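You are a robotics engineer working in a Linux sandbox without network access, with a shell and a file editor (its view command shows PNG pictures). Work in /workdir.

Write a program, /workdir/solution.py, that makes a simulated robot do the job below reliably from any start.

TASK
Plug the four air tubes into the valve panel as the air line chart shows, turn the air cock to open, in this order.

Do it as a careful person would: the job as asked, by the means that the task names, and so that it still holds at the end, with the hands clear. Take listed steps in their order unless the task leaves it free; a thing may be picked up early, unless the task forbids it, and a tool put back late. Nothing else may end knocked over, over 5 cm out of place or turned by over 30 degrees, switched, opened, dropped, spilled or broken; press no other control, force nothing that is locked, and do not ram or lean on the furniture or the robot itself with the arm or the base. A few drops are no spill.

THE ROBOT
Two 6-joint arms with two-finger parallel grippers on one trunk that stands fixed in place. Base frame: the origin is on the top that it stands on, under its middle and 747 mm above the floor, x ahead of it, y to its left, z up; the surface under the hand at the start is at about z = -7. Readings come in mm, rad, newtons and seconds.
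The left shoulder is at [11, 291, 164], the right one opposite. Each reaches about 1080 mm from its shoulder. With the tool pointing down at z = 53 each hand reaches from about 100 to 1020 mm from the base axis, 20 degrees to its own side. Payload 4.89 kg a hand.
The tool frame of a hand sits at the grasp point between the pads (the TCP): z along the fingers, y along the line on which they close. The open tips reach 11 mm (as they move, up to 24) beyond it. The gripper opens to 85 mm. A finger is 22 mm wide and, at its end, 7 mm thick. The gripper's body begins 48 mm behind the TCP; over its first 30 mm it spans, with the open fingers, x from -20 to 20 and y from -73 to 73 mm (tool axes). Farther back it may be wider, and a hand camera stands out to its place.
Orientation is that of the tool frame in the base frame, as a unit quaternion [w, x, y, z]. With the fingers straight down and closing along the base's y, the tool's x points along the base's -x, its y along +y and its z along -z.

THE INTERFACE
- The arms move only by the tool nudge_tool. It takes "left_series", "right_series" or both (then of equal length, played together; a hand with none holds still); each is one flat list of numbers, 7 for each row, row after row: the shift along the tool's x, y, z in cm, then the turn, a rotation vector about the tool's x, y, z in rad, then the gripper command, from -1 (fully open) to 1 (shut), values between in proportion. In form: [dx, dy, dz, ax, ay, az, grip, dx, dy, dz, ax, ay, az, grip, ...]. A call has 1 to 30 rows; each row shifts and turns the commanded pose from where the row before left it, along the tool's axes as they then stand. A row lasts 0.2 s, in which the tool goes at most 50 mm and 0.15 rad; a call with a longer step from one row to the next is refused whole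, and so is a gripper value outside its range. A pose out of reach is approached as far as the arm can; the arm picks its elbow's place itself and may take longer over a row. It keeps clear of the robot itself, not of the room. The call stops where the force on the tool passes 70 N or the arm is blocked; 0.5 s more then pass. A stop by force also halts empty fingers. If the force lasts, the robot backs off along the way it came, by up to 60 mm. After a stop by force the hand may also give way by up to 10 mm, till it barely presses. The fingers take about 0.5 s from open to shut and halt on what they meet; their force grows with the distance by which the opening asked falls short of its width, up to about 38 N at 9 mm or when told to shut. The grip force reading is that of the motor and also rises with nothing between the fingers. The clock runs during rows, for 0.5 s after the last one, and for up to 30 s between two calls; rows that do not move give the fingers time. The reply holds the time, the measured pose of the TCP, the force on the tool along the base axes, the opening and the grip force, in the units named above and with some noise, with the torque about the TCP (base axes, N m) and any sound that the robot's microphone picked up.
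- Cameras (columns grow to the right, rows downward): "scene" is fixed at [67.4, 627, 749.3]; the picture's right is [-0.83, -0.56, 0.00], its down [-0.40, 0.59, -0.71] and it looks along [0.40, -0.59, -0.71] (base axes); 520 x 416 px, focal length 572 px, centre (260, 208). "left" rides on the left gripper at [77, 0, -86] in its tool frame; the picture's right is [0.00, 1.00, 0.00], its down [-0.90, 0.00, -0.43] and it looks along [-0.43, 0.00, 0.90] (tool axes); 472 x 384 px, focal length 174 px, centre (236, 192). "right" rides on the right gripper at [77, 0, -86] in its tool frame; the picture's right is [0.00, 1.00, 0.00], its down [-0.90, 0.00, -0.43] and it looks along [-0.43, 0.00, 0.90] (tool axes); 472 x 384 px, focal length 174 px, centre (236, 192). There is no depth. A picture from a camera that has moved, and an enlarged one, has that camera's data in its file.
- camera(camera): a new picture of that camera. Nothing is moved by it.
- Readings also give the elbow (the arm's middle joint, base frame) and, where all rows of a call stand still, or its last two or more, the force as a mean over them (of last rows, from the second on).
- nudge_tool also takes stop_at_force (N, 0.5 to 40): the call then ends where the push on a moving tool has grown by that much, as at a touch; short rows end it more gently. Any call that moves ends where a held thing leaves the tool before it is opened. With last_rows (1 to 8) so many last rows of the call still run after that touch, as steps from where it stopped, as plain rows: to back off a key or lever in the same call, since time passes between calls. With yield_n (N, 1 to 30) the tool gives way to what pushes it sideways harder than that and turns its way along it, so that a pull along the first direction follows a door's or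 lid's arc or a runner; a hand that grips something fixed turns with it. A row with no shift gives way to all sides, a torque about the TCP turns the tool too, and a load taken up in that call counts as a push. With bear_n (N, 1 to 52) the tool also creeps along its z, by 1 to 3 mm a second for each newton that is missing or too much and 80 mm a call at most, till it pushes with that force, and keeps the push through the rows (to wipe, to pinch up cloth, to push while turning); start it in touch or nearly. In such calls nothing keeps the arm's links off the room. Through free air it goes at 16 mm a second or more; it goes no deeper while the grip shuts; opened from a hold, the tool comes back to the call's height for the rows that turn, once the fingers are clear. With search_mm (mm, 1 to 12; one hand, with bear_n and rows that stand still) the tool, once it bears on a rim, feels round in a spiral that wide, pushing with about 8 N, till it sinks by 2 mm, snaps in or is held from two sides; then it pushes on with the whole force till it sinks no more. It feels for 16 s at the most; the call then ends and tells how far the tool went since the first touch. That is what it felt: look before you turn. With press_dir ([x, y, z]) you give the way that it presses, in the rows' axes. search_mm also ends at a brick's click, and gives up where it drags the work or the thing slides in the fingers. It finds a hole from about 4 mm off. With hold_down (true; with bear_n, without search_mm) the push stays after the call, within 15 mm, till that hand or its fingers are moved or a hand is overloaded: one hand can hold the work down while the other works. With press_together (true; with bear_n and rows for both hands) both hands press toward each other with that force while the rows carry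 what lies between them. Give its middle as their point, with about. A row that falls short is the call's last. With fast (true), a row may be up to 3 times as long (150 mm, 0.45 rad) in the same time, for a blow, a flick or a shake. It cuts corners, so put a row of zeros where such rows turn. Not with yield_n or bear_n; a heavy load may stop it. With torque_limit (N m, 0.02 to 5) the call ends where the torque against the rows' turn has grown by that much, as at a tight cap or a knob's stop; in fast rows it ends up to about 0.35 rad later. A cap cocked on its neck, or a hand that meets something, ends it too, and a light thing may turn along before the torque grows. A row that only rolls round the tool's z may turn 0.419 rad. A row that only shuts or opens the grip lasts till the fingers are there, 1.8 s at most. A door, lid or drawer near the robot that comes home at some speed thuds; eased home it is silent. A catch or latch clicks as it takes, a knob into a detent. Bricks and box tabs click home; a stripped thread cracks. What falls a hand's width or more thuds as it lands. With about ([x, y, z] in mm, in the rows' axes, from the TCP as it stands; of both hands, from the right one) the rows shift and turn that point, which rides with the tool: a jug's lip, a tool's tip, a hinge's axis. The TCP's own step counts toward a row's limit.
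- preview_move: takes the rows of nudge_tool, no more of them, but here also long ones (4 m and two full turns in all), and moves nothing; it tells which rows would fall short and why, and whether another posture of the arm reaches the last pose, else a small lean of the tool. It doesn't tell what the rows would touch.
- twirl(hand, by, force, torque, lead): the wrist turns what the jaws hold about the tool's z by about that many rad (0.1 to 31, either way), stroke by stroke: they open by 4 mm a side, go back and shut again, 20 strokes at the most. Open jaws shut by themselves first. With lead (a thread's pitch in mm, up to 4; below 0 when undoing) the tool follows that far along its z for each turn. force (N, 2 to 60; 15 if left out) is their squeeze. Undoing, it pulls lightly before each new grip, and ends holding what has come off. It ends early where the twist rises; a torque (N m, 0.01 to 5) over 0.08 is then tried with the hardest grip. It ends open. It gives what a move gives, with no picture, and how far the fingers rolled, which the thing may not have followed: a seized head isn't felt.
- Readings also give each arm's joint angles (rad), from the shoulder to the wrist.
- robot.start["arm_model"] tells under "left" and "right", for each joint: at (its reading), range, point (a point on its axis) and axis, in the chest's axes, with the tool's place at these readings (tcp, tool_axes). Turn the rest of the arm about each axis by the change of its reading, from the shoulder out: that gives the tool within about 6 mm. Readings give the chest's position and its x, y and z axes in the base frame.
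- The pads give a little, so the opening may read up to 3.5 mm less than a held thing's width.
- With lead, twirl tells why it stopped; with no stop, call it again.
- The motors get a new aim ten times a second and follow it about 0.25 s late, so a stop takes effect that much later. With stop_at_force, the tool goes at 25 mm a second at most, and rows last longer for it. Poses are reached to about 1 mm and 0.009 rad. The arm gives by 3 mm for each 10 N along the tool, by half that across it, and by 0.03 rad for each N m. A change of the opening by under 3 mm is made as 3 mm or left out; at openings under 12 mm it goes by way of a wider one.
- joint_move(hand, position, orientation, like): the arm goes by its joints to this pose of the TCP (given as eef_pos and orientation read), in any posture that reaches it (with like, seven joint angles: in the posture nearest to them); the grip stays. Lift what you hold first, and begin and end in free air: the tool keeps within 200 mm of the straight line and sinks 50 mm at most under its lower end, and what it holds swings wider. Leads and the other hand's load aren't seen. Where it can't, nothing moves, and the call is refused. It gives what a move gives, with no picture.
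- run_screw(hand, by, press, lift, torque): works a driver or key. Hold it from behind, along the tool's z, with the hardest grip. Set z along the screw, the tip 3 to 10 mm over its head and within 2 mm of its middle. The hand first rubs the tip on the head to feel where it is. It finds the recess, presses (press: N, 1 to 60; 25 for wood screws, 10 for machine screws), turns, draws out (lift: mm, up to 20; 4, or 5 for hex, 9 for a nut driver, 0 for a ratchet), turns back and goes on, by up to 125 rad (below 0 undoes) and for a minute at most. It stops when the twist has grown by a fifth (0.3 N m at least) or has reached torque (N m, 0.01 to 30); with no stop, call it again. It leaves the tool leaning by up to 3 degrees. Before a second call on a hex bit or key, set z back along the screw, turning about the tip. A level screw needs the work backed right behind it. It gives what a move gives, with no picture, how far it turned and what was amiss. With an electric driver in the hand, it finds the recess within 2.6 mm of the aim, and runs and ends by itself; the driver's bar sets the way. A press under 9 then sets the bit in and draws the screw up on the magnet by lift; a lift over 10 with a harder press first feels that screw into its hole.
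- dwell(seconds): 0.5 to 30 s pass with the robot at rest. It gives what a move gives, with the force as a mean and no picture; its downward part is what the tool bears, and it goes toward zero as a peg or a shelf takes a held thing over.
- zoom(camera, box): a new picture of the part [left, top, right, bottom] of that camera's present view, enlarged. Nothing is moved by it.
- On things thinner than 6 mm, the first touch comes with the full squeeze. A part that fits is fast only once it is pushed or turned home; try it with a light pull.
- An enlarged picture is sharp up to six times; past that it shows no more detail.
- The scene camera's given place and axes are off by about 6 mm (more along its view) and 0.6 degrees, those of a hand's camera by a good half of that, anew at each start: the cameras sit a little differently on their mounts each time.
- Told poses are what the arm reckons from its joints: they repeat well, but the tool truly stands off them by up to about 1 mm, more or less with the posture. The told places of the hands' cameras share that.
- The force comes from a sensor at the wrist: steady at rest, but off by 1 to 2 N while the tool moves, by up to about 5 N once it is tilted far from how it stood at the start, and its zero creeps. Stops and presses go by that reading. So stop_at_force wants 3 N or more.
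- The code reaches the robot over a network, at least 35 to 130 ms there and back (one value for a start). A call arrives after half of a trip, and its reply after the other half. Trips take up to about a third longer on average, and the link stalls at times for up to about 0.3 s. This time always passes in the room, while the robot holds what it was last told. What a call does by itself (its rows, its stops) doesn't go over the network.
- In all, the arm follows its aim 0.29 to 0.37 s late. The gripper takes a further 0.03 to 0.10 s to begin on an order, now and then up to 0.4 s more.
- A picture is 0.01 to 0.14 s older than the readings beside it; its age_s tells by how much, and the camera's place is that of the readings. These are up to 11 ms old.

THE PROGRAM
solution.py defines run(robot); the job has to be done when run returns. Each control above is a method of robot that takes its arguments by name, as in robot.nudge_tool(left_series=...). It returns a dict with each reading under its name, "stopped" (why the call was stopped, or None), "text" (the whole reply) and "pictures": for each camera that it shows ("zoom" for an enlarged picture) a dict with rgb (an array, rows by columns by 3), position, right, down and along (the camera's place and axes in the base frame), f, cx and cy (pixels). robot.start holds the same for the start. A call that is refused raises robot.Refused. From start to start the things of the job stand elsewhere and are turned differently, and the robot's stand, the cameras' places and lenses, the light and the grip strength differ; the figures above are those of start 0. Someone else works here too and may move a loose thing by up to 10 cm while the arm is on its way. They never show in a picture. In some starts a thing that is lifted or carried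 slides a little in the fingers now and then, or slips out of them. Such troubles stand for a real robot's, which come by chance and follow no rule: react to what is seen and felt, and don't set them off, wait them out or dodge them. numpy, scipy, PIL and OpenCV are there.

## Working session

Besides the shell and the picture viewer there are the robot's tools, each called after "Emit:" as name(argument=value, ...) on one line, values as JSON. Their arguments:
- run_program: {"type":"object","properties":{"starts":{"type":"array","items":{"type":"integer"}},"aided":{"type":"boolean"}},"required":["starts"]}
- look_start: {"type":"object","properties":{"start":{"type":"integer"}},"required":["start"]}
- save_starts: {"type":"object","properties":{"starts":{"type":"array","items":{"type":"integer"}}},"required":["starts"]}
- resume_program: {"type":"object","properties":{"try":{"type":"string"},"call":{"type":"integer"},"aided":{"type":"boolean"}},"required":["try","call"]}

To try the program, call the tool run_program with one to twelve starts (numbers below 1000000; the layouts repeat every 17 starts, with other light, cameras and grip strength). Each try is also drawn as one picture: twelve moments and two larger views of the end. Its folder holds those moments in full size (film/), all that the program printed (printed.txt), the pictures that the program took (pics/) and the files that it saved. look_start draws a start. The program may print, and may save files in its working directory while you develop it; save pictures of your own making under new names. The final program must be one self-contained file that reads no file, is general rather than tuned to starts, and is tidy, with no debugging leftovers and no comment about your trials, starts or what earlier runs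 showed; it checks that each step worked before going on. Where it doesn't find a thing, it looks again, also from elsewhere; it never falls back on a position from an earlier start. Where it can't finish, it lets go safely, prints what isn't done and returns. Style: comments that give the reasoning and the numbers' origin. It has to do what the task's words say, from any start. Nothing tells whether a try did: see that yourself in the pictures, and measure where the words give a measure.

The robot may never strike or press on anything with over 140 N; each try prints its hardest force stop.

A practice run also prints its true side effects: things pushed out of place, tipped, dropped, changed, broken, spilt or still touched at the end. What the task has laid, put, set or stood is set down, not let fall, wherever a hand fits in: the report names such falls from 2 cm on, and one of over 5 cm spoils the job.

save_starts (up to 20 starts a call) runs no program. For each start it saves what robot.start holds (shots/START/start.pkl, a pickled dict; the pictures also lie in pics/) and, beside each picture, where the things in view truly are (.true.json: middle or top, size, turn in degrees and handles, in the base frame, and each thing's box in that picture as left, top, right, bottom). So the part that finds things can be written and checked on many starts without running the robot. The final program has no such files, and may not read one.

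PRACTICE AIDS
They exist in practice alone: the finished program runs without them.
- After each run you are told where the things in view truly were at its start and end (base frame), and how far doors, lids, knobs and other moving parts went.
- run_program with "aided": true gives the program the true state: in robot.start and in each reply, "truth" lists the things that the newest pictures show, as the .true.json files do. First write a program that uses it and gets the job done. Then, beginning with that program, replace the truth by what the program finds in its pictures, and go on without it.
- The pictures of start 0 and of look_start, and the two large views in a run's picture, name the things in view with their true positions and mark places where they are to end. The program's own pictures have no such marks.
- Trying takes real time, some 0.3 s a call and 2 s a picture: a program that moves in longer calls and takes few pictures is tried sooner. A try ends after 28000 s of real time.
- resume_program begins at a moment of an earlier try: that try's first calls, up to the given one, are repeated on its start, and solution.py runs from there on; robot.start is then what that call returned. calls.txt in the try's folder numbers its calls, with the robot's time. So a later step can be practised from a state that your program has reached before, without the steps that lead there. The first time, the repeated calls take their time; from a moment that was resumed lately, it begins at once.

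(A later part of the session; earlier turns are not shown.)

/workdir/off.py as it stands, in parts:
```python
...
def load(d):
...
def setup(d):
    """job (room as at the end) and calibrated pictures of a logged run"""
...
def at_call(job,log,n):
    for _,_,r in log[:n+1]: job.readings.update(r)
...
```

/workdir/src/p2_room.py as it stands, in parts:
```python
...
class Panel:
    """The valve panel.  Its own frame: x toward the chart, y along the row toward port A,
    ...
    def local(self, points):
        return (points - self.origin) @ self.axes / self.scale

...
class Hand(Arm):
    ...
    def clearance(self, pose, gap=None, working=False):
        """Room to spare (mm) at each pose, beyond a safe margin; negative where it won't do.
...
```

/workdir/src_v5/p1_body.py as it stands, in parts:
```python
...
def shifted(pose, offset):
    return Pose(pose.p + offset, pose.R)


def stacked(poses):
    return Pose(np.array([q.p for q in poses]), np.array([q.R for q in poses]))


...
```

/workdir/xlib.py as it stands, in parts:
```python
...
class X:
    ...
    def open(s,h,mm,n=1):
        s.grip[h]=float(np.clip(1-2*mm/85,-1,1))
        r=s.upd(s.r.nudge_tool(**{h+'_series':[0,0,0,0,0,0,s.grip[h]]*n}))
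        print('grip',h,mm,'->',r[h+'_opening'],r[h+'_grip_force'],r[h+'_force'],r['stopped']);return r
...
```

```bash
cd /workdir && cat src/dev_log.py src/dev_note.py src/dev_aid.py src/dev_resume.py src/x_go.py mkres.py t_calls.py off.py build.sh ed.py rep.py; ls; ls runs 2>/dev/null | tail -15
```

```text
# ---- development only: log every call and reply
import pickle as _pk, time as _time, traceback as _tb
class Logged:
    def __init__(s, robot):
        s._r = robot; s.start = robot.start; s.Refused = robot.Refused; s.log = [('start', {}, robot.start)]; s.t0 = _time.time(); s.truth = robot.start.get('truth')
    def __getattr__(s, name):
        f = getattr(s._r, name)
        def call(**k):
            r = f(**k); s.log.append((name, k, r))
            if r.get('truth') is not None: s.truth = r['truth']
            return r
        return call
    def save(s):
        for _,_,r in s.log:
            for p in r.get('pictures',{}).values():
                if p['rgb'].ndim==3: p['rgb']=cv2.imencode('.webp',p['rgb'],[cv2.IMWRITE_WEBP_QUALITY,101])[1].ravel()
        job=JOB[0]; room=job.room; P=room.panel; C=room.chart
        _pk.dump(dict(table=room.table,walls=room.walls,panel=P and P.__dict__,chart=C and C.__dict__,mounts=[h.mount for h in job.hands],rests=[tuple(h.rest) for h in job.hands],wiring=job.wiring),open('room.pkl','wb'))
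        _pk.dump(s.log, open('log.pkl', 'wb')); print('real time', round(_time.time() - s.t0), 'cpu', round(_time.process_time()))
JOB=[]; _init=Job.__init__
def _i(s,r): _init(s,r); JOB.append(s)
Job.__init__=_i


def note(*a): open('notes.txt','a').write(' '.join(map(str,(len(ROBOT.log)-1,*a)))+'\n')
def TRUTH(p,pose=None):
    T=ROBOT.truth or []; out=[]
    for t in T:
        if t['name']==p.colour+' air plug':
            c=np.array(t['centre']); tube=[u for u in T if u['name']==p.colour+' air tube']
            if not tube: continue
            n=unit(c-min((np.array(k) for k in tube[0]['corners']),key=lambda k:np.linalg.norm(k-c))); out.append((c-3.3*n,n,t['tilt']))
    if not out: return ''
    c,n,t=min(out,key=lambda q:np.linalg.norm(q[0]-p.centre)); d=c-p.centre
    if pose is not None:
        away=unit(pose.R[:,2]*[-1,-1,0]); return f'true-model away {d@away:.1f} side {d@pose.R[:,1]:.1f} up {d[2]:.1f} tilt {t} nose.away {np.degrees(n@away):.0f}'
    return f'err {np.linalg.norm(d):.1f} dz {d[2]:.1f} ang {np.degrees(np.arccos(n@p.nose)):.0f}'

def tplugs(colour):
    T=ROBOT.truth; out=[]
    for t in T:
        if t['name']==colour+' air plug':
            c=np.array(t['centre']); tube=[u for u in T if u['name']==colour+' air tube']
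            n=unit(c-min((np.array(k) for k in tube[0]['corners']),key=lambda k:np.linalg.norm(k-c))) if tube and 'corners' in tube[0] else UP
            out.append(Plug(colour,c-3.3*n,n))
    return out
def tchart(): return [(t['centre'],t['yaw'],t['tilt']) for t in ROBOT.truth or [] if 'chart' in t['name']]
def HOVER(hand,held): note("hover", TRUTH(held.in_room(hand.pose), hand.pose))
LAST=[None]
def NEXT(job,m):
    a=job.planner.anchor(m.plug.colour); P=job.room.panel; extra=''
    if a:
        d=m.plug.centre-P.ports[a]; extra=f'landed r {np.hypot(*d[:2]):.0f} b {wrap(bearing(d)-P.yaw):.0f} (lay {LAST[0]}) nose {wrap(bearing(m.plug.nose)-P.yaw):.0f} tilt {m.plug.tilt:.0f} z {m.plug.centre[2]-job.room.table:.0f}'
    LAST[0]=m.lay
    note("next", m.plug.colour, round(m.merit), m.hand.name, m.port or '~', 'swing', m.swing, 'lay', m.lay, 'slant', round(np.degrees(np.arcsin(m.plug.nose@m.grip.R[:,2]))), extra)
def PULL(hand,seat):
    p0=hand.pose; out=[]
    for k in range(1,14):
        r=hand.move(shifted(p0,1.5*k*UP)) if k==1 else hand.send([[*(1.5*UP@p0.R),0,0,0]])
        out.append((round(hand.pose.p[2]-p0.p[2],1),round(hand.read('force')[2]),*([r.get('heard')] if r.get('heard') else [])))
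        if r.get('heard'): break
    note('NOTE pull',hand.opening,hand.read('grip_force'),*out)
_run=run
def run(robot):
    global ROBOT
    robot=ROBOT=Logged(robot)
    try: _run(robot)
    finally: robot.save()


ARM_MODEL={'left': {'at': [-0.21904, 0.09268, 0.0, 1.40516, 1.49592, 1.5708, -0.21782], 'range': [[-2.96706, 2.96706], [-1.65806, 1.95477], [0.0, 0.0], [0.03491, 2.86234], [-1.15192, 4.76475], [-2.96706, 2.96706], [-3.05433, 3.05433]], 'point': [[60.0, 420.0, 0.0], [90.0, 285.3, 0.0], [90.0, 285.3, 0.0], [99.9, 421.7, 423.2], [481.5, 506.7, 451.8], [509.1, 382.7, 451.8], [606.5, 404.4, 351.6]], 'axis': [[0.0, 0.0, -1.0], [-0.2173, 0.9761, 0.0], [0.0, 0.0, 0.0], [-0.2173, 0.9761, 0.0], [0.2173, -0.9761, 0.0], [0.9761, 0.2173, -0.0018], [0.0018, 0.0003, 1.0]], 'slides': [False, False, False, False, False, False, False], 'tcp': [606.3, 404.4, 209.6], 'tool_axes': [[-1.0, -0.0012, 0.0018], [-0.0012, 1.0, -0.0003], [-0.0018, -0.0003, -1.0]]}, 'right': {'at': [0.20298, 0.0391, 0.0, 1.63904, 1.67901, 1.57027, 0.20246], 'range': [[-2.96706, 2.96706], [-1.65806, 1.95477], [0.0, 0.0], [0.03491, 2.86234], [-1.15192, 4.76475], [-2.96706, 2.96706], [-3.05433, 3.05433]], 'point': [[60.0, -420.0, 0.0], [32.2, -284.8, 0.0], [32.2, -284.8, 0.0], [74.8, -409.8, 424.7], [456.6, -331.2, 382.7], [430.9, -206.8, 382.7], [529.0, -186.6, 282.8]], 'axis': [[0.0, 0.0, 1.0], [-0.2017, 0.9795, 0.0], [0.0, 0.0, 0.0], [-0.2017, 0.9795, 0.0], [0.2017, -0.9795, 0.0], [-0.9795, -0.2017, -0.0009], [0.0008, 0.0007, -1.0]], 'slides': [False, False, False, False, False, False, False], 'tcp': [529.1, -186.5, 140.8], 'tool_axes': [[-1.0, -0.0005, -0.0008], [-0.0005, 1.0, 0.0007], [0.0008, 0.0007, -1.0]]}}
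def resumed(robot):
    global ROBOT
    robot.start.setdefault('arm_model',ARM_MODEL)
    robot.start['pictures']={n:robot.camera(camera=n)['pictures'][n] for n in('left','right')}
    robot.start.update({k:v for k,v in robot.dwell(seconds=0.5).items() if k!='pictures'})
    ROBOT=Logged(robot); job=Job(ROBOT)
    for h in job.hands: h.gap=0 if h.read('grip_force')>10 else h.opening
    return job
def run(robot):
    job=restored(robot)
    try:
        job.connect_tubes(); job.persist(job.open_cock, 4); job.stand_clear()
    finally: ROBOT.save()
# mkres.py run call : dev file that restores the room for a resumed try
from off import *
d,call=sys.argv[1],int(sys.argv[2]); log,pics,job=setup(d); P=job.room.panel; seated={}
for p in true_plugs([p for p in pics if p.call<=call][-1].truth):
    for n,at in P.ports.items():
        if np.linalg.norm(p.centre-at-10*UP)<6: seated[n]=p.colour
open('src/dev_room.py','w').write(f'''

def restored(robot):
    job=resumed(robot); room=job.room; r=_pk.loads({open(f"runs/{d}/room.pkl","rb").read()!r})
    room.table=r['table']; room.walls=r['walls']; job.wiring=r['wiring']; room.seated={seated!r}
    room.panel=Panel([0,0,0],0); room.panel.__dict__.update(r['panel']); room.chart=Chart([0,0,0],0,1); room.chart.__dict__.update(r['chart'])
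    for h,m,q in zip(job.hands,r['mounts'],r['rests']): h.mount=m; h.rest=h.station=Pose(*q)
    job.hand=max(job.hands,key=lambda h:h.off_by(h.rest)); job.planner=Planner(room,job.hands,job.wiring)
    return job
''')
print(seated)
from off import *
d=sys.argv[1]; lo,hi=map(int,sys.argv[2:4]); cols=sys.argv[4:]
log,pics,job=setup(d); P=job.room.panel
for i,(n,k,r) in list(enumerate(log))[lo:hi+1]:
    if n=='preview_move': continue
    h='left' if 'left_series' in k or k.get('camera')=='left' else 'right'
    at_call(job,log,i); H=job.hands[h=='right']; a=H.angles(H.pose); a[0]-=P.yaw
    print(i,n[:5],h[0],len(k.get(h+'_series',[]))//7,P.local(H.pose.p).round().astype(int),a.round().astype(int),'op',H.opening,'F',H.read('force').round().astype(int),r.get('heard') or '',(r['stopped'] or '')[:40],r.get('time_s'),
          *[(p.colour[0],*P.local(p.centre).round().astype(int).tolist()) for p in true_plugs(r.get('truth')) if p.colour in cols])
import glob,pickle,sys,json
for f in sorted(glob.glob('src/p[0-9]_*.py')): exec(compile(open(f).read(),f,'exec'))
class FH:
    def __init__(s,gap=85,mount=None): s.gap=gap; s.mount=np.zeros(6) if mount is None else np.array(mount)
def load(d):
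    log=pickle.load(open(d+'/log.pkl','rb')); pics=[]; gap={'left':85,'right':85}
    for i,(n,k,r) in enumerate(log):
        for p in r.get('pictures',{}).values():
            if p['rgb'].ndim==1: p['rgb']=cv2.imdecode(p['rgb'],1)
        for h in gap:
            if h+'_opening' in r: gap[h]=r[h+'_opening']
        if n in('camera','zoom') and k['camera']!='scene':
            p=Picture(list(r['pictures'].values())[0],FH(gap[k['camera']])); p.name=k['camera']; p.truth=r.get('truth'); p.call=i; pics.append(p)
    return log,pics
def truth0(s):
    T={}
    for f in glob.glob(f'shots/{s%17}/pics/*.true.json'):
        for t in json.load(open(f))['things']: T[(t['name'],tuple(t['centre']))]=t
    return list(T.values())

def setup(d):
    """job (room as at the end) and calibrated pictures of a logged run"""
    import os
    d=d if '/' in d else 'runs/'+d
    log,pics=load(d)
    class RB: start=log[0][2]
    job=Job(RB); room=job.room
    for p in pics: p.hand=job.hands[p.name=='right']
    if os.path.exists(d+'/room.pkl'):
        r=pickle.load(open(d+'/room.pkl','rb')); room.table=r['table']; room.walls=r['walls']; job.wiring=r['wiring']
        room.panel=Panel([0,0,0],0); room.panel.__dict__.update(r['panel']); room.chart=Chart([0,0,0],0,1); room.chart.__dict__.update(r['chart'])
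        for h,m,q in zip(job.hands,r['mounts'],r['rests']): h.mount=m; h.rest=h.station=Pose(*q)
    else:
        room.walls=find_walls(pics[0],room.table) or find_walls(pics[1],room.table); k=[p.name for p in pics].index('left')
        for hand in job.hands:
            while hand.clearance(hand.rest) < 5 and abs(hand.rest.p[1]) > 200: hand.rest = hand.station = shifted(hand.rest, (0, -20 * hand.side, 0))
        room.panel=find_plate(pics[k],room.table); sight=[]
        for i,p in enumerate(pics[k+2:k+12]):
            p.remount(p.hand.mount); c=p.on_level(np.array(p.rgb.shape[1::-1])/2,room.panel.origin[2]); a=room.panel.local(c)[1]
            for n in ('AB' if a>90 else 'CD' if a<-90 else '1234'):
                px=find_ring(p,room.panel.ports[n],13,room.panel.scale)
                if px is not None: sight.append((p,n,px))
            if sight: room.panel,miss=fit_panel(room.panel,sight,job.hands)
        room.table=room.panel.origin[2]-Panel.MOUTH_HEIGHT*room.panel.scale
        room.chart,job.wiring=read_chart(pics[k+1].remount(job.hands[0].mount),room); P=room.panel; C=room.chart
        pickle.dump(dict(table=room.table,walls=room.walls,panel=P and P.__dict__,chart=C and C.__dict__,mounts=[h.mount for h in job.hands],rests=[tuple(h.rest) for h in job.hands],wiring=job.wiring),open(d+'/room.pkl','wb'))
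    for p in pics: p.remount(p.hand.mount)
    job.planner=Planner(room,job.hands,job.wiring)
    return log,pics,job
def at_call(job,log,n):
    for _,_,r in log[:n+1]: job.readings.update(r)
def true_plugs(T):
    out=[]
    for t in T or []:
        if t['name'].endswith('air plug'):
            col=t['name'].split()[0]; c=np.array(t['centre']); tube=[u for u in T if u['name']==col+' air tube']
            if not tube: continue
            back=min((np.array(k) for k in tube[0]['corners']),key=lambda k:np.linalg.norm(k-c))
            n=unit(c-back); out.append(Plug(col,c-3.3*n,n))
    return out
def err(p,T):
    c=[q for q in T if q.colour==p.colour]
    if not c: return 'none'
    q=min(c,key=lambda q:np.linalg.norm(q.centre-p.centre)); d=p.centre-q.centre; a=unit(np.cross(UP,q.nose))
    return f'{d@q.nose:5.1f} {d@a:5.1f} {d[2]:5.1f} yaw {wrap(bearing(p.nose)-bearing(q.nose)):4.0f} tilt {p.tilt:4.0f}/{q.tilt:3.0f}'

def sim_job(s):
    """a Job with the room taken from the truth of a saved start"""
    st=pickle.load(open(f'shots/{s}/start.pkl','rb')); T=truth0(s)
    class RB: start=st
    job=Job(RB); room=job.room
    ch=[t for t in T if 'chart' in t['name']][0]; ck=[t for t in T if t['name']=='air cock'][0]
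    room.walls=pickle.load(open('walls.pkl','rb'))[s%17]; yaw=bearing(room.walls[0][0]); room.table=ch['foot_top_z'][0]
    room.panel=Panel(np.array(ck['pivot'])-turn(UP,yaw)@Panel.COCK,yaw)
    cy=wrap(ch['yaw']+90); room.chart=Chart(np.array([*ch['centre'][:2],room.table])-level(cy)*ch['size'][1]/2,cy,ch['size'][0])
    job.wiring=dict(blue=('1','C'),yellow=('A','2'),red=('3','D'),green=('B','4'))
    return job,true_plugs(T)
def note(*a): pass
def TRUTH(*a): return ''
def explain(h,pose,gap=21,working=True):
    room,other=h.room,h.other; joints,at,P,r=h.balls(pose,gap); out={}
    if np.isnan(joints).any(): return 'unreach'
    margin=np.where(np.arange(len(r))<h.HAND,12.,3. if working else 20.)
    def put(k,d,first=0): d=(d-r)[first:]; out[f'{k}{d.argmin()+first}']=round(d.min())
    put('fix',room.fixed_distance(P)-margin); put('chart',room.chart.distance(P)-margin-.6); put('low',np.where(r<15,999,room.low_distance(P)-margin))
    put('upper',segment_distance(P,at['shoulder'],at['upper_end'])-82,h.WRIST); put('shoul',segment_distance(P,at['shoulder'],h.base)-90,h.WRIST)
    put('fore',segment_distance(P,at['elbow'],at['fore_end'])-62,h.HAND)
    put('base',segment_distance(P,h.base*[1,1,0],h.base)-85,h.WRIST); put('obase',segment_distance(P,other.base*[1,1,0],other.base)-85,h.WRIST)
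    ix=np.arange(len(r)); put('arch',room.arch_distance(P).clip(-999,999)-np.select([ix<h.ELBOW,np.tile(not working,len(r)),ix<h.HAND,r>21],[-999,25,5,-15],-999))
    _,_,c,sz=other.balls(other.station,85); D=cdist(P,c)-sz; put(f'oth{np.unravel_index((D-r[:,None]).argmin(),D.shape)[1]}_',D.min(1)-28)
    rm=np.minimum(joints-h.limits[:,0],h.limits[:,1]-joints); out[f'j{rm.argmin()+1}']=round(3*(rm.min()-4))
    k=min(out,key=out.get); return f'{k}:{out[k]}'
#!/bin/sh
cat src/p[0-9]_*.py "$@" > solution.py && python -m py_compile solution.py
def sub(f,a,b):
    import glob
    f,=glob.glob(f'/workdir/src/{f}*')
    s=open(f).read(); assert s.count(a)==1,(f,s.count(a),a); open(f,'w').write(s.replace(a,b))
def cut(f,a,b,new):
    "replace from marker a up to (not including) marker b (None: the end)"
    import glob
    f,=glob.glob(f'/workdir/src/{f}*')
    s=open(f).read(); assert s.count(a)==1,(f,s.count(a),a); i=s.index(a); j=len(s) if b is None else s.index(b,i+1); open(f,'w').write(s[:i]+new+s[j:])
import sys,glob,re
# rep.py prefix [full]
for d in sorted(glob.glob(f'runs/{sys.argv[1]}*'),key=lambda d:int(d.split('start')[-1])):
    try: L=open(d+'/notes.txt').read().split('\n')
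    except: print(d,'no notes'); continue
    print('==',d,' '.join(''.join([w[2][0],w[4][0].upper(),w[5]])+f'({w[3]})' for w in map(str.split,L) if len(w)>5 and w[1]=='next'))
    for i,l in enumerate(L):
        w=l.split()
        if len(w)<2: continue
        odd=(w[1] in('SETBACK','GAVE','angle','NOTE') or (w[1]=='push' and (w[3]!='snap' or w[2]!='32')) or (w[1]=='descent' and w[2]=='True' and float(w[4])>1)
             or (w[1]=='close' and (float(w[2])<.85 or ('err' in w and float(w[w.index('err')+1])>2.5)))
             or (w[1]=='hover' and len(w)>9 and (max(abs(float(w[k])) for k in(4,6,8))>2.2 or int(w[10])>5)))
        if odd or len(sys.argv)>2: print('   ',l[:170])
__pycache__
build.sh
cocks.pkl
dump.py
e1.py
e2.py
e3.py
e4.py
e5.py
e6.py
e7.py
ed.py
kin_test.py
lands.sh
meas.py
mkres.py
mo.py
mont.py
off.py
pics
pulls.sh
rep.py
runs
shots
solution.py
src
src_v1
src_v2
src_v3
src_v4
src_v5
start0
t_arch.py
t_c2.py
t_calls.py
t_caught.py
t_chart.py
t_ck.py
t_close.py
t_cock.py
t_cock2.py
t_col.py
t_corner.py
t_feas.py
t_free.py
t_free2.py
t_kin.py
t_land.py
t_lay.py
t_mask.py
t_out.py
t_plan.py
t_plug.py
t_prev.py
t_smoke.py
t_stops.py
t_surv.py
t_top.py
t_wall.py
t_wall0.py
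t_why.py
t_x.py
tri1.py
truths.py
v
walls.pkl
xlib.py
031_start184
031_start185
031_start186
032_start1000
032_start1001
032_start1002
032_start1003
032_start1004
032_start1005
032_start1006
032_start1007
032_start1008
032_start1009
032_start1010
032_start1011
```

```bash
cd /workdir && sed -n 345,360p src/p9_job.py; python t_calls.py 032_start1010 236 275 | cut -c1-200; python rep.py 032_start1010 | cut -c1-200
```

```text
            except Setback:
                drop = stacked([shifted(hand.pose, -z * UP) for z in np.arange(0, hand.pose.p[2] - self.room.table, 5)])
                free = np.cumprod(hand.clearance(drop, working=True) > 0).sum()
                self.set_down(shifted(hand.pose, -5 * max(free - 1, 0) * UP))
        elif hand.gap < FULL_GAP:
            hand.leash, self.trail = None, []
            hand.set_gap(FREE_GAP + 5)
            if hand.pose.p[2] < 150:
                hand.move(shifted(hand.pose, 20 * UP - 40 * hand.pose.R[:, 2]), step=20)

    def connect_end(self):
        """Look the table over and plug in one end of a tube, moving it to a better place first if need be."""
        if self.planner.begun() and self.failures in (3, 6):
            self.unplug(self.planner.anchor(self.planner.begun()[0]))
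        for _ in range(3):
            sights = self.survey()
236 nudge l 7 [ 214 -327    1] [97 41  0] op 18.8 F [1 1 1]   355.5
237 zoom l 0 [ 214 -327    1] [97 41  0] op 18.8 F [1 1 1]   None
238 nudge l 2 [ 214 -330  -10] [97 44  0] op 18.8 F [0 1 1]   356.7
239 nudge l 11 [ 214 -332  -28] [98 45  0] op 18.8 F [0 0 2]  stopped in row 11 (left hand): the force 359.7
240 nudge l 1 [ 214 -331  -27] [98 45  0] op 18.8 F [1 1 1]   360.5
241 nudge l 1 [ 214 -331  -27] [98 45  0] op 13.2 F [1 0 1]   361.6
242 nudge l 4 [ 214 -332   24] [98 44  0] op 13.2 F [0 1 0]   363.0
244 nudge l 9 [ 194 -181  345] [98  0  0] op 13.2 F [0 0 0]   365.7
246 nudge l 13 [151 198 293] [129 -60  29] op 13.2 F [1 0 0]   369.0
247 nudge l 9 [152 198  88] [129 -60  29] op 13.2 F [0 0 1]   371.5
249 nudge l 5 [ 69 108  68] [125 -45   0] op 13.2 F [1 0 0]   373.2
250 nudge l 7 [ 23 175  44] [125 -45   0] op 13.2 F [1 0 1]   375.3
251 nudge l 1 [ 22 175  44] [125 -45   0] op 13.2 F [ 2 -1  0]   376.1
252 nudge l 3 [ 24 175  22] [127 -44   3] op 13.2 F [1 0 0] snap stopped in row 3 (left hand): it sank an 383.4
253 nudge l 1 [ 25 176  22] [127 -44   3] op 20.8 F [3 1 0]   384.4
254 nudge l 6 [ 68 107  69] [125 -45   0] op 21.2 F [0 0 0]   386.3
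256 nudge l 19 [123  82 107] [ 87 -35  -8] op 82.0 F [-2 -2 -6]  stopped in row 8 (left hand): the force  389.3
258 nudge l 13 [127  57 116] [ 71 -34 -13] op 81.2 F [-2 -1 -8]  stopped in row 4 (left hand): the force  391.7
260 nudge l 14 [147  57 112] [ 63 -32 -16] op 84.8 F [-3 -5 -9]  stopped in row 4 (left hand): the force  394.0
262 nudge l 12 [149  63 116] [ 59 -34 -19] op 84.8 F [ -4  -7 -11]  stopped in row 3 (left hand): the force  396.2
264 nudge l 11 [147  42 124] [ 51 -33 -22] op 81.6 F [ -5  -3 -13]  stopped in row 4 (left hand): the force  398.1
266 nudge l 12 [159  42 118] [ 48 -32 -24] op 84.4 F [ -6  -6 -12]  stopped in row 3 (left hand): the force  400.1
268 nudge l 11 [160  47 122] [ 46 -33 -26] op 84.4 F [ -5  -7 -12]  stopped in row 3 (left hand): the force  402.3
270 nudge l 10 [154  35 124] [ 41 -32 -26] op 84.4 F [ -6  -5 -15]  stopped in row 3 (left hand): the force  404.0
272 nudge l 11 [162  41 118] [ 40 -32 -26] op 84.4 F [ -6  -6 -13]  stopped in row 3 (left hand): the force  405.1
274 nudge l 11 [166  52 126] [ 39 -30 -25] op 83.2 F [0 0 0] pop stopped in row 3 (left hand): the force  406.2
== runs/032_start1010 bR1(-3) bRC(-1) rR3(-3) rRD(0) gRB(-2) gR4(-8) yLA(-4)
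    256 SETBACK the left hand did not arrive: stopped in row 8 (left hand): the force on the tool passed its limit at 92 N (the readings are from after the stop); the command
    258 SETBACK the left hand did not arrive: stopped in row 4 (left hand): the force on the tool passed its limit at 97 N (the readings are from after the stop); the command
    260 SETBACK the left hand did not arrive: stopped in row 4 (left hand): the force on the tool passed its limit at 89 N (the readings are from after the stop); the command
    262 SETBACK the left hand did not arrive: stopped in row 3 (left hand): the force on the tool passed its limit at 101 N (the readings are from after the stop); the comman
    264 SETBACK the left hand did not arrive: stopped in row 4 (left hand): the force on the tool passed its limit at 89 N (the readings are from after the stop); the command
    266 SETBACK the left hand did not arrive: stopped in row 3 (left hand): the force on the tool passed its limit at 93 N (the readings are from after the stop); the command
    268 SETBACK the left hand did not arrive: stopped in row 3 (left hand): the force on the tool passed its limit at 96 N (the readings are from after the stop); the command
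    270 SETBACK the left hand did not arrive: stopped in row 3 (left hand): the force on the tool passed its limit at 90 N (the readings are from after the stop); the command
    272 SETBACK the left hand did not arrive: stopped in row 3 (left hand): the force on the tool passed its limit at 94 N (the readings are from after the stop); the command
    274 SETBACK the left hand did not arrive: stopped in row 3 (left hand): the force on the tool passed its limit at 98 N (the readings are from after the stop); the command
```

```bash
cd /workdir && cat t_arch.py t_top.py; ls runs | tr '\n' ' ' | cut -c1-3000; ls runs/032_start1010 runs/032_start1010/film
```

```text
from off import *
for d in sorted(glob.glob('runs/02[12]_*')):
    log=pickle.load(open(d+'/log.pkl','rb')); r=pickle.load(open(d+'/room.pkl','rb')); P=Panel([0,0,0],0); P.__dict__.update(r['panel'])
    T={}
    for n,k,r in log:
        for t in r.get('truth') or []:
            if 'tube' in t['name']: T[t['name']]=t
    out=[]
    for n,t in sorted(T.items()):
        q=P.local(np.array(t['corners']))
        if q[:,2].min()>0: out.append(f'{n[0]} x{q[:,0].min():4.0f}..{q[:,0].max():3.0f} z{q[:,2].max():4.0f}')
    print(d[-8:],' | '.join(out))
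print(q.round(), P.local(np.array(T['red air tube']['corners'])).round())
# t_top.py run call ... : survey pictures rectified in the panel frame
from off import *
ims=[]
for a in sys.argv[1:]:
    d,_,call=a.partition(':'); log,pics,job=setup(d); P=job.room.panel
    call=int(call or [l.split()[0] for l in open(f'runs/{d}/notes.txt') if ' seen ' in l][0])
    G=level_grid(P.place((180,0,0))*[1,1,0]+job.room.table*UP,300,620,2.0,P.axes)[::-1,::-1]
    ps=[p for p in pics if p.call<=call][-4:]; row=[]
    for pair in (ps[:2],ps[2:]):
        im=np.zeros(G.shape[:2]+(3,),np.uint8)
        for p in pair:
            s=p.sample(p.rgb,G); m=s.any(2); im[m]=s[m]
        im=im.copy()
        for y in range(-600,601,100):
            for x in range(-100,481,100): cv2.circle(im,(int((620-y)/2),int((480-x)/2)),1+(x==0 and y==0),(255,0,255),-1)
        row.append(im)
    ims.append(np.hstack(row))
cv2.imwrite('v/a.png',np.vstack(ims)[...,::-1])
014_start0 015_start0 016_start0 016_start12 017_start12 017_start3 018_start12 019_start12 020_start1 020_start11 020_start16 020_start6 021_start10 021_start13 021_start15 021_start7 022_start0 022_start13 022_start2 022_start4 022_start5 022_start8 023_start1 023_start14 023_start16 023_start9 024_start11 024_start14 024_start16 024_start18 024_start6 024_start9 025_start12 025_start3 026_start12 027_start0 027_start10 027_start12 027_start13 027_start15 027_start2 027_start3 027_start4 027_start5 027_start7 027_start8 028_start13 029_start12 029_start20 029_start29 029_start3 029_start37 029_start46 030_start0 030_start103 030_start104 030_start108 030_start109 030_start110 030_start111 030_start12 030_start13 030_start3 030_start4 030_start5 031_start170 031_start171 031_start172 031_start173 031_start179 031_start180 031_start181 031_start182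 031_start183 031_start184 031_start185 031_start186 032_start1000 032_start1001 032_start1002 032_start1003 032_start1004 032_start1005 032_start1006 032_start1007 032_start1008 032_start1009 032_start1010 032_start1011 
runs/032_start1010:
calls.txt
film
film.png
log.pkl
notes.txt
pics
printed.txt
room.pkl
solution.py

runs/032_start1010/film:
00_0s.png
01_19s.png
02_45s.png
03_73s.png
04_96s.png
05_128s.png
06_153s.png
07_203s.png
08_241s.png
09_288s.png
10_362s.png
11_409s.png
```

```bash
cd /workdir && cat > t_arch2.py <<'EOF'
from off import *
import matplotlib; matplotlib.use('Agg')
EOF
python -c "import matplotlib" 2>&1; cat > t_arch2.py <<'EOF'
from off import *
A=[]
for d in sorted(glob.glob('runs/027_*')+glob.glob('runs/03[01]_*')):
    log=pickle.load(open(d+'/log.pkl','rb')); r=pickle.load(open(d+'/room.pkl','rb')); P=Panel([0,0,0],0); P.__dict__.update(r['panel'])
    T={}
    for n,k,r in log:
        for t in r.get('truth') or []:
            if 'air tube' in t['name']: T[t['name']]=t
    out=[]
    L=[l.split() for l in open(d+'/notes.txt') if ' next ' in l]
    for n,t in sorted(T.items()):
        q=P.local(np.array(t['corners']))
        mv=[w for w in L if w[2][0]==n[0] and w[5]!='~'][-2:]
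        if q[:,2].min()>0: out.append(f'{n[0]} {"".join(w[5] for w in mv)} x{q[:,0].min():4.0f}..{q[:,0].max():3.0f} z{q[:,2].max():4.0f}'); A.append((d,n[0],q,mv))
    print(d[-12:],' | '.join(out))
pickle.dump(A,open('arches.pkl','wb'))
EOF
python t_arch2.py
```

```text
Traceback (most recent call last):
  File "<string>", line 1, in <module>
    import matplotlib
ModuleNotFoundError: No module named 'matplotlib'
s/027_start0 b 1C x -19.. 12 z 103 | g 4B x  -4.. 12 z 110 | r D3 x   1.. 49 z 128 | y 2A x  -1.. 12 z  70
/027_start10 b C1 x  -0.. 17 z 123 | g 4B x   2.. 30 z 138 | r D3 x   1.. 10 z 116 | y 2A x   3.. 44 z 133
/027_start12 b 1C x  -2.. 12 z  93 | g 4B x  -2.. 30 z 156 | r D3 x  -2.. 11 z  99 | y 2A x   0.. 12 z 100
/027_start13 b 1C x  11.. 26 z  70 | g 4B x -26.. 10 z 129 | y A2 x  -0.. 56 z 131
/027_start15 b C1 x  -1.. 12 z  98 | g B4 x   0.. 12 z  85 | r D3 x   1.. 67 z  92 | y 2A x   1.. 13 z  85
s/027_start2 b 1C x -10.. 11 z  99 | g B4 x  -0.. 72 z 118 | r D3 x  -1.. 62 z 109 | y 2A x  -0.. 12 z  79
s/027_start3 b C1 x  -0.. 40 z 127 | r D3 x   0.. 19 z 123 | y 2A x  -1.. 10 z  91
s/027_start4 b C1 x  -0.. 36 z 115 | g B4 x   1.. 10 z 111 | r D3 x   1.. 30 z 126 | y AA x   0.. 12 z  55
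s/027_start5 b 1C x   2.. 36 z 125 | g B4 x  -1.. 12 z  90 | r D3 x  -1.. 12 z  28 | y 2A x  -1.. 12 z  70
s/027_start7 b 1C x -11.. 12 z  99 | g B4 x   1.. 29 z 123 | r 3D x  -0.. 13 z 118 | y 2A x   1.. 12 z  84
s/027_start8 b 1C x  -9.. 13 z  98 | g B4 x   0.. 14 z  91 | r D3 x   0.. 32 z 132 | y 2A x  -0.. 13 z  77
s/030_start0 b 1C x -15.. 11 z 106 | g 4B x   1.. 29 z 111 | r D3 x  -1.. 36 z 129 | y 2A x  -1.. 12 z  64
030_start103 b 1C x   1.. 21 z 125 | g B4 x   0.. 22 z 110 | r 3D x   1.. 25 z 126 | y 2A x  -2.. 12 z  83
030_start104 b C1 x  -1.. 47 z 130 | g B4 x  -4.. 58 z 125 | r D3 x  -1.. 21 z 119 | y 2A x  -1.. 14 z  86
030_start108 b 1C x  -4.. 13 z  91 | g B4 x  -1.. 12 z  98 | r D3 x   1.. 11 z  99 | y 2A x  -1.. 13 z  77
030_start109 b 1C x -12.. 12 z 106 | g B4 x  -0.. 37 z 126 | r 3D x  -2.. 11 z 113 | y 2A x   0.. 11 z  84
030_start110 b 1C x -11.. 12 z 105 | g B4 x  -0.. 16 z 105 | r 3D x  -2.. 13 z 104 | y 2A x  -0.. 11 z  77
030_start111 b C1 x  -2.. 34 z  59 | g 4B x   5.. 24 z 117 | r D3 x  -3.. 49 z  96 | y 2A x  -0.. 11 z  75
/030_start12 b 1C x  -1.. 14 z 114 | g 4B x   7.. 46 z 129 | r D3 x  -0.. 18 z 128 | y 2A x   0.. 13 z 101
/030_start13 b 1C x -12.. 11 z 107 | g B4 x   0.. 83 z 100 | r D3 x   0.. 57 z 128 | y 2A x  -1.. 12 z  63
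s/030_start3 b C1 x  -1.. 29 z 131 | g B4 x   0.. 10 z  27 | r D3 x   0.. 17 z 117 | y 2A x  -0.. 10 z  91
s/030_start4 b C1 x  -0.. 31 z 110 | g B4 x   0..  6 z 111 | r D3 x   0.. 34 z 124 | y 2A x   1.. 11 z  55
s/030_start5 b 1C x  -5.. 14 z 139 | g B4 x  -1..  9 z 111 | r D3 x  -1.. 33 z 131 | y 2A x  -1.. 12 z  76
031_start170 b 1C x -13.. 12 z 106 | g 4B x   1.. 22 z 113 | r D3 x   0.. 11 z  93 | y 2A x  -1.. 12 z  57
031_start171 b 1C x  -4.. 11 z  97 | g B4 x  -0.. 12 z  76 | r 3D x  -4.. 12 z 104 | y 2A x  -2.. 12 z  90
031_start172 b 1C x -10.. 12 z 106 | g B4 x  -4.. 55 z 127 | r D3 x  -1.. 17 z 119 | y 2A x  -0.. 12 z 100
031_start173 b C1 x  -1.. 45 z 116 | g 4B x   1.. 45 z 125 | r D3 x   0.. 37 z 128 | y 2A x   0.. 12 z  70
031_start179 b C1 x  -1.. 37 z  53 | g B4 x   1.. 30 z 120 | r 33 x  -2.. 22 z 126 | y 2A x   1.. 12 z  90
031_start180 b C1 x   0.. 14 z 122 | g 4B x   3.. 28 z 137 | r D3 x  -0..  8 z  93 | y 2A x  -1.. 47 z 133
031_start181 b C1 x   1..  6 z  96 | g 4B x  -4.. 12 z 103 | r D3 x   0.. 11 z  89 | y 2A x   1.. 16 z 121
031_start182 b C1 x   0.. 42 z 142 | g 4B x   2.. 56 z 137 | r D3 x   1.. 17 z 127 | y 22 x   0.. 79 z  61
031_start183 b 1C x -15.. 12 z 107 | g 4B x  -0.. 12 z  57 | r D3 x   1.. 19 z 127 | y 2A x  -1.. 14 z  57
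031_start184 b 1C x -13.. 12 z 104 | g B4 x   1.. 10 z  97 | r 3D x  -1.. 14 z 118 | y 2A x -18.. 12 z  82
031_start185 b C1 x  -1.. 12 z  92 | g 4B x  -7.. 12 z  99 | r D3 x   0.. 35 z  94 | y 2A x   1.. 13 z  78
031_start186 b 1C x  -1.. 11 z 121 | g B4 x  -2.. 12 z  99 | r D3 x  -0.. 25 z 132 | y 2A x  -1.. 11 z  70
```

```bash
cd /workdir && python - <<'EOF'
import pickle,numpy as np
A=pickle.load(open('arches.pkl','rb'))
for d,c,q,mv in A:
    if d[-12:] in('/030_start13','031_start182','031_start183'): print(d,c,[(w[4],w[5],w[7]) for w in mv]); print(q.round().astype(int).T)
EOF
```

```text
runs/030_start13 b [('right', '1', '-35.0'), ('right', 'C', '-25.0')]
[[   0  -12   11   11]
 [  52   55 -115 -115]
 [  27  107   27   34]]
runs/030_start13 g [('right', 'B', '-45.0'), ('left', '4', '-25.0')]
[[ 16   0   5  83]
 [125 -52 -50 119]
 [ 68  27  56 100]]
runs/030_start13 r [('left', 'D', '35.0'), ('left', '3', '15.0')]
[[   0    0   15   57]
 [ -18  -18 -200 -194]
 [  27   27   83  128]]
runs/030_start13 y [('right', '2', '-35.0'), ('right', 'A', '5.0')]
[[ 12  -1   0  12]
 [191  16  17 191]
 [ 63  56  49  56]]
runs/031_start182 b [('left', 'C', '45.0'), ('left', '1', '15.0')]
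[[   0    0   14   42]
 [  51   51 -129 -125]
 [  34   27   91  142]]
runs/031_start182 g [('left', '4', '35.0'), ('right', 'B', '15.0')]
[[ 12   2  56  19]
 [116 -59 -61 111]
 [ 27  85 137  55]]
runs/031_start182 r [('left', 'D', '25.0'), ('left', '3', '15.0')]
[[   1    1    8   17]
 [ -17  -16 -196 -191]
 [  35   28   93  127]]
runs/031_start182 y [('left', '2', '5.0'), ('left', '2', '5.0')]
[[ 55   0   0  79]
 [235  17  17 226]
 [ 61  27  27  50]]
runs/031_start183 b [('right', '1', '-35.0'), ('left', 'C', '-25.0')]
[[   1  -15   12   12]
 [  52   49 -116 -116]
 [  28  107   28   35]]
runs/031_start183 g [('left', '4', '35.0'), ('left', 'B', '35.0')]
[[ 11   0   5  12]
 [118 -52 -54 118]
 [ 57  28  57  42]]
runs/031_start183 r [('left', 'D', '35.0'), ('left', '3', '15.0')]
[[   1    1    9   19]
 [ -18  -18 -203 -199]
 [  28   28   99  127]]
runs/031_start183 y [('right', '2', '-35.0'), ('right', 'A', '5.0')]
[[ 14  -1  -1  14]
 [191  17  18 191]
 [ 57  57  42  57]]
```

View /workdir/runs/032_start1010/film/10_362s.png

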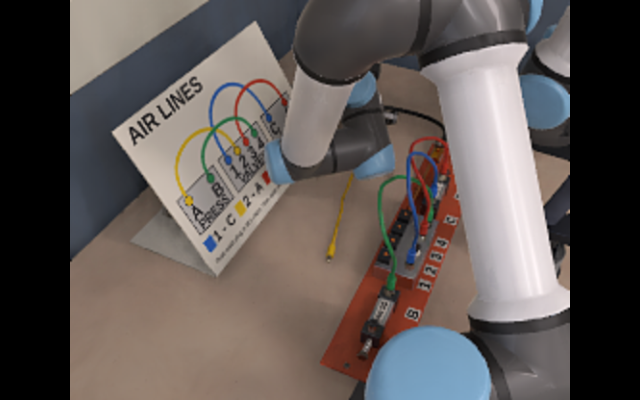

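```bash
cd /workdir && cp -r src src_v6 && python - <<'EOF'
from off import *
from collections import Counter
C=Counter()
for d in sorted(glob.glob('runs/03[012]_*')):
    seated=[]
    for l in open(d+'/notes.txt'):
        w=l.split()
        if w[1]=='next' and w[5]!='~':
            p,sw=w[5],float(w[7]); y=Panel.PORTS[p][1]
            ds=[abs(Panel.PORTS[q][1]-y) for q in seated if np.sign(Panel.PORTS[q][1]-y)==np.sign(sw)]
            if ds and abs(sw)>=35: C[(p,w[4][0],sw,round(min(ds)),w[9]!='None')]+=1
            seated.append(p)
for k,v in sorted(C.items()): print(k,v)
EOF
cat > t_out2.py <<'EOF'
# how far can the hand draw out along the panel's x after each release?
from off import *
for d in sorted(glob.glob('runs/03[12]_*')):
    log,pics,job=setup(d); P=job.room.panel; out=[]
    N=[l.split() for l in open(d+'/notes.txt')]
    port=None
    for w in N:
        if w[1]=='next': port,col,h=w[5],w[2],job.hands[w[4]=='right']
        if w[1]=='push' and w[3]=='snap':
            job.room.seated[port]=col; at_call(job,log,int(w[0])+2); p=h.pose
            s=h.clearance(stacked([shifted(p,k*P.axes[:,0]) for k in range(0,141,10)]),21,True)
            out.append(f'{port}:{P.local(p.p)[0]:.0f}+{10*(np.cumprod(s>0).sum()-1)}')
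    print(d[-4:],*out)
EOF
python t_out2.py
```

```text
('1', 'r', -45.0, 71, True) 1
('1', 'r', -35.0, 35, True) 8
('1', 'r', -35.0, 71, True) 5
('2', 'l', 35.0, 35, True) 2
('2', 'r', -35.0, 35, True) 22
('2', 'r', -35.0, 71, True) 4
('2', 'r', -35.0, 134, True) 4
('3', 'r', -45.0, 98, True) 4
('3', 'r', -35.0, 35, True) 1
('3', 'r', -35.0, 98, True) 2
('4', 'l', 35.0, 35, True) 6
('4', 'l', 35.0, 71, True) 1
('4', 'l', 45.0, 106, True) 2
('4', 'r', -45.0, 63, True) 4
('A', 'l', -55.0, 74, True) 2
('A', 'l', -55.0, 137, True) 1
('B', 'l', 45.0, 74, True) 1
('B', 'r', -45.0, 63, True) 11
('B', 'r', -45.0, 134, True) 1
('B', 'r', -35.0, 63, True) 8
('B', 'r', -35.0, 98, True) 1
('C', 'l', 35.0, 63, True) 1
('C', 'l', 35.0, 98, True) 7
('C', 'l', 45.0, 98, True) 1
('D', 'l', 35.0, 74, True) 9
('D', 'l', 35.0, 137, True) 3
('D', 'l', 45.0, 74, True) 1
('D', 'r', 35.0, 74, True) 1
t170 B:94+140 1:83+140 C:104+130 D:95+140 3:98+130 2:82+140 A:103+140 4:69+140 B:111+110
t171 2:80+140 A:106+90 3:68+140 D:100+140 1:79+140 C:105+130 B:80+140 4:89+140
t172 D:94+140 3:99+110 1:82+140 C:103+140 2:80+140 A:109+40 B:94+140 4:98+50
t173 D:92+140 3:98+140 C:92+140 1:95+140 2:80+140 A:109+120 B:81+140 4:70+140 B:105+130
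t179 D:90+140 3:93+130 C:89+140 1:93+120 2:79+140 A:108+100 B:80+140 4:85+140
t180 D:96+140 3:100+140 C:95+140 1:99+140 4:83+140 B:111+140 2:83+140 A:113+0
t181 C:79+140 1:93+130 2:77+140 A:98+120 4:79+140 B:108+110 D:80+140 3:94+130
t182 D:104+120 3:98+120 C:84+140 1:99+130 2:83+140 A:70+140 2:102+10 4:81+140 B:110+50
t183 D:95+140 3:99+140 1:83+140 C:112+120 B:84+140 4:82+140 B:107+140 2:83+140 A:113+30
t184 1:80+140 C:106+120 D:92+140 3:68+140 D:100+140 B:91+140 4:95+130 2:79+140 A:106+110
t185 C:94+130 1:97+110 4:71+140 B:110+100 D:95+130 3:97+110 2:82+140 A:113+130
t186 B:95+140 4:96+140 2:82+140 A:110+0 1:85+140 C:103+80 D:84+110 3:98+130
1000 1:80+140 C:101+80 D:92+140 3:69+140 D:100+110 B:91+140 4:94+140 2:80+140 A:106+110
1001 C:94+140 1:98+110 4:71+140 B:109+100 D:94+140 3:98+110 2:82+140 A:112+130
1002 B:95+140 4:98+140 2:82+140 A:110+0 1:86+120 C:104+90 D:83+100 3:97+130
1003 B:94+140 1:83+140 C:102+140 D:93+140 3:97+130 2:81+140 A:103+140 4:69+140 B:104+70
1004 2:80+140 A:105+100 3:69+140 D:100+140 1:78+140 C:101+100 B:82+110 4:89+140
1005 D:95+140 3:98+120 1:82+140 C:103+140 2:82+140 A:107+80 B:94+140 4:102+10
1006 D:92+140 3:97+140 1:70+140 C:101+140 2:80+140 A:106+140 B:82+140 4:90+140
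1007 D:91+140 3:95+140 B:81+140 4:88+140 2:79+140 C:90+140 1:94+140 A:67+140 2:94+40
1008 B:91+140 4:88+140 D:92+140 3:94+130 1:80+140 C:107+120 2:79+140 A:98+140
1009 B:93+140 4:91+140 2:81+140 A:108+90 D:94+140 3:97+120 1:81+130 C:101+140
1010 1:83+140 C:105+90 3:83+140 D:103+140 B:83+140 4:88+130 A:68+140
1011 1:79+140 C:100+130 2:81+140 A:108+60 3:69+140 D:100+140 B:92+140 4:94+120
```

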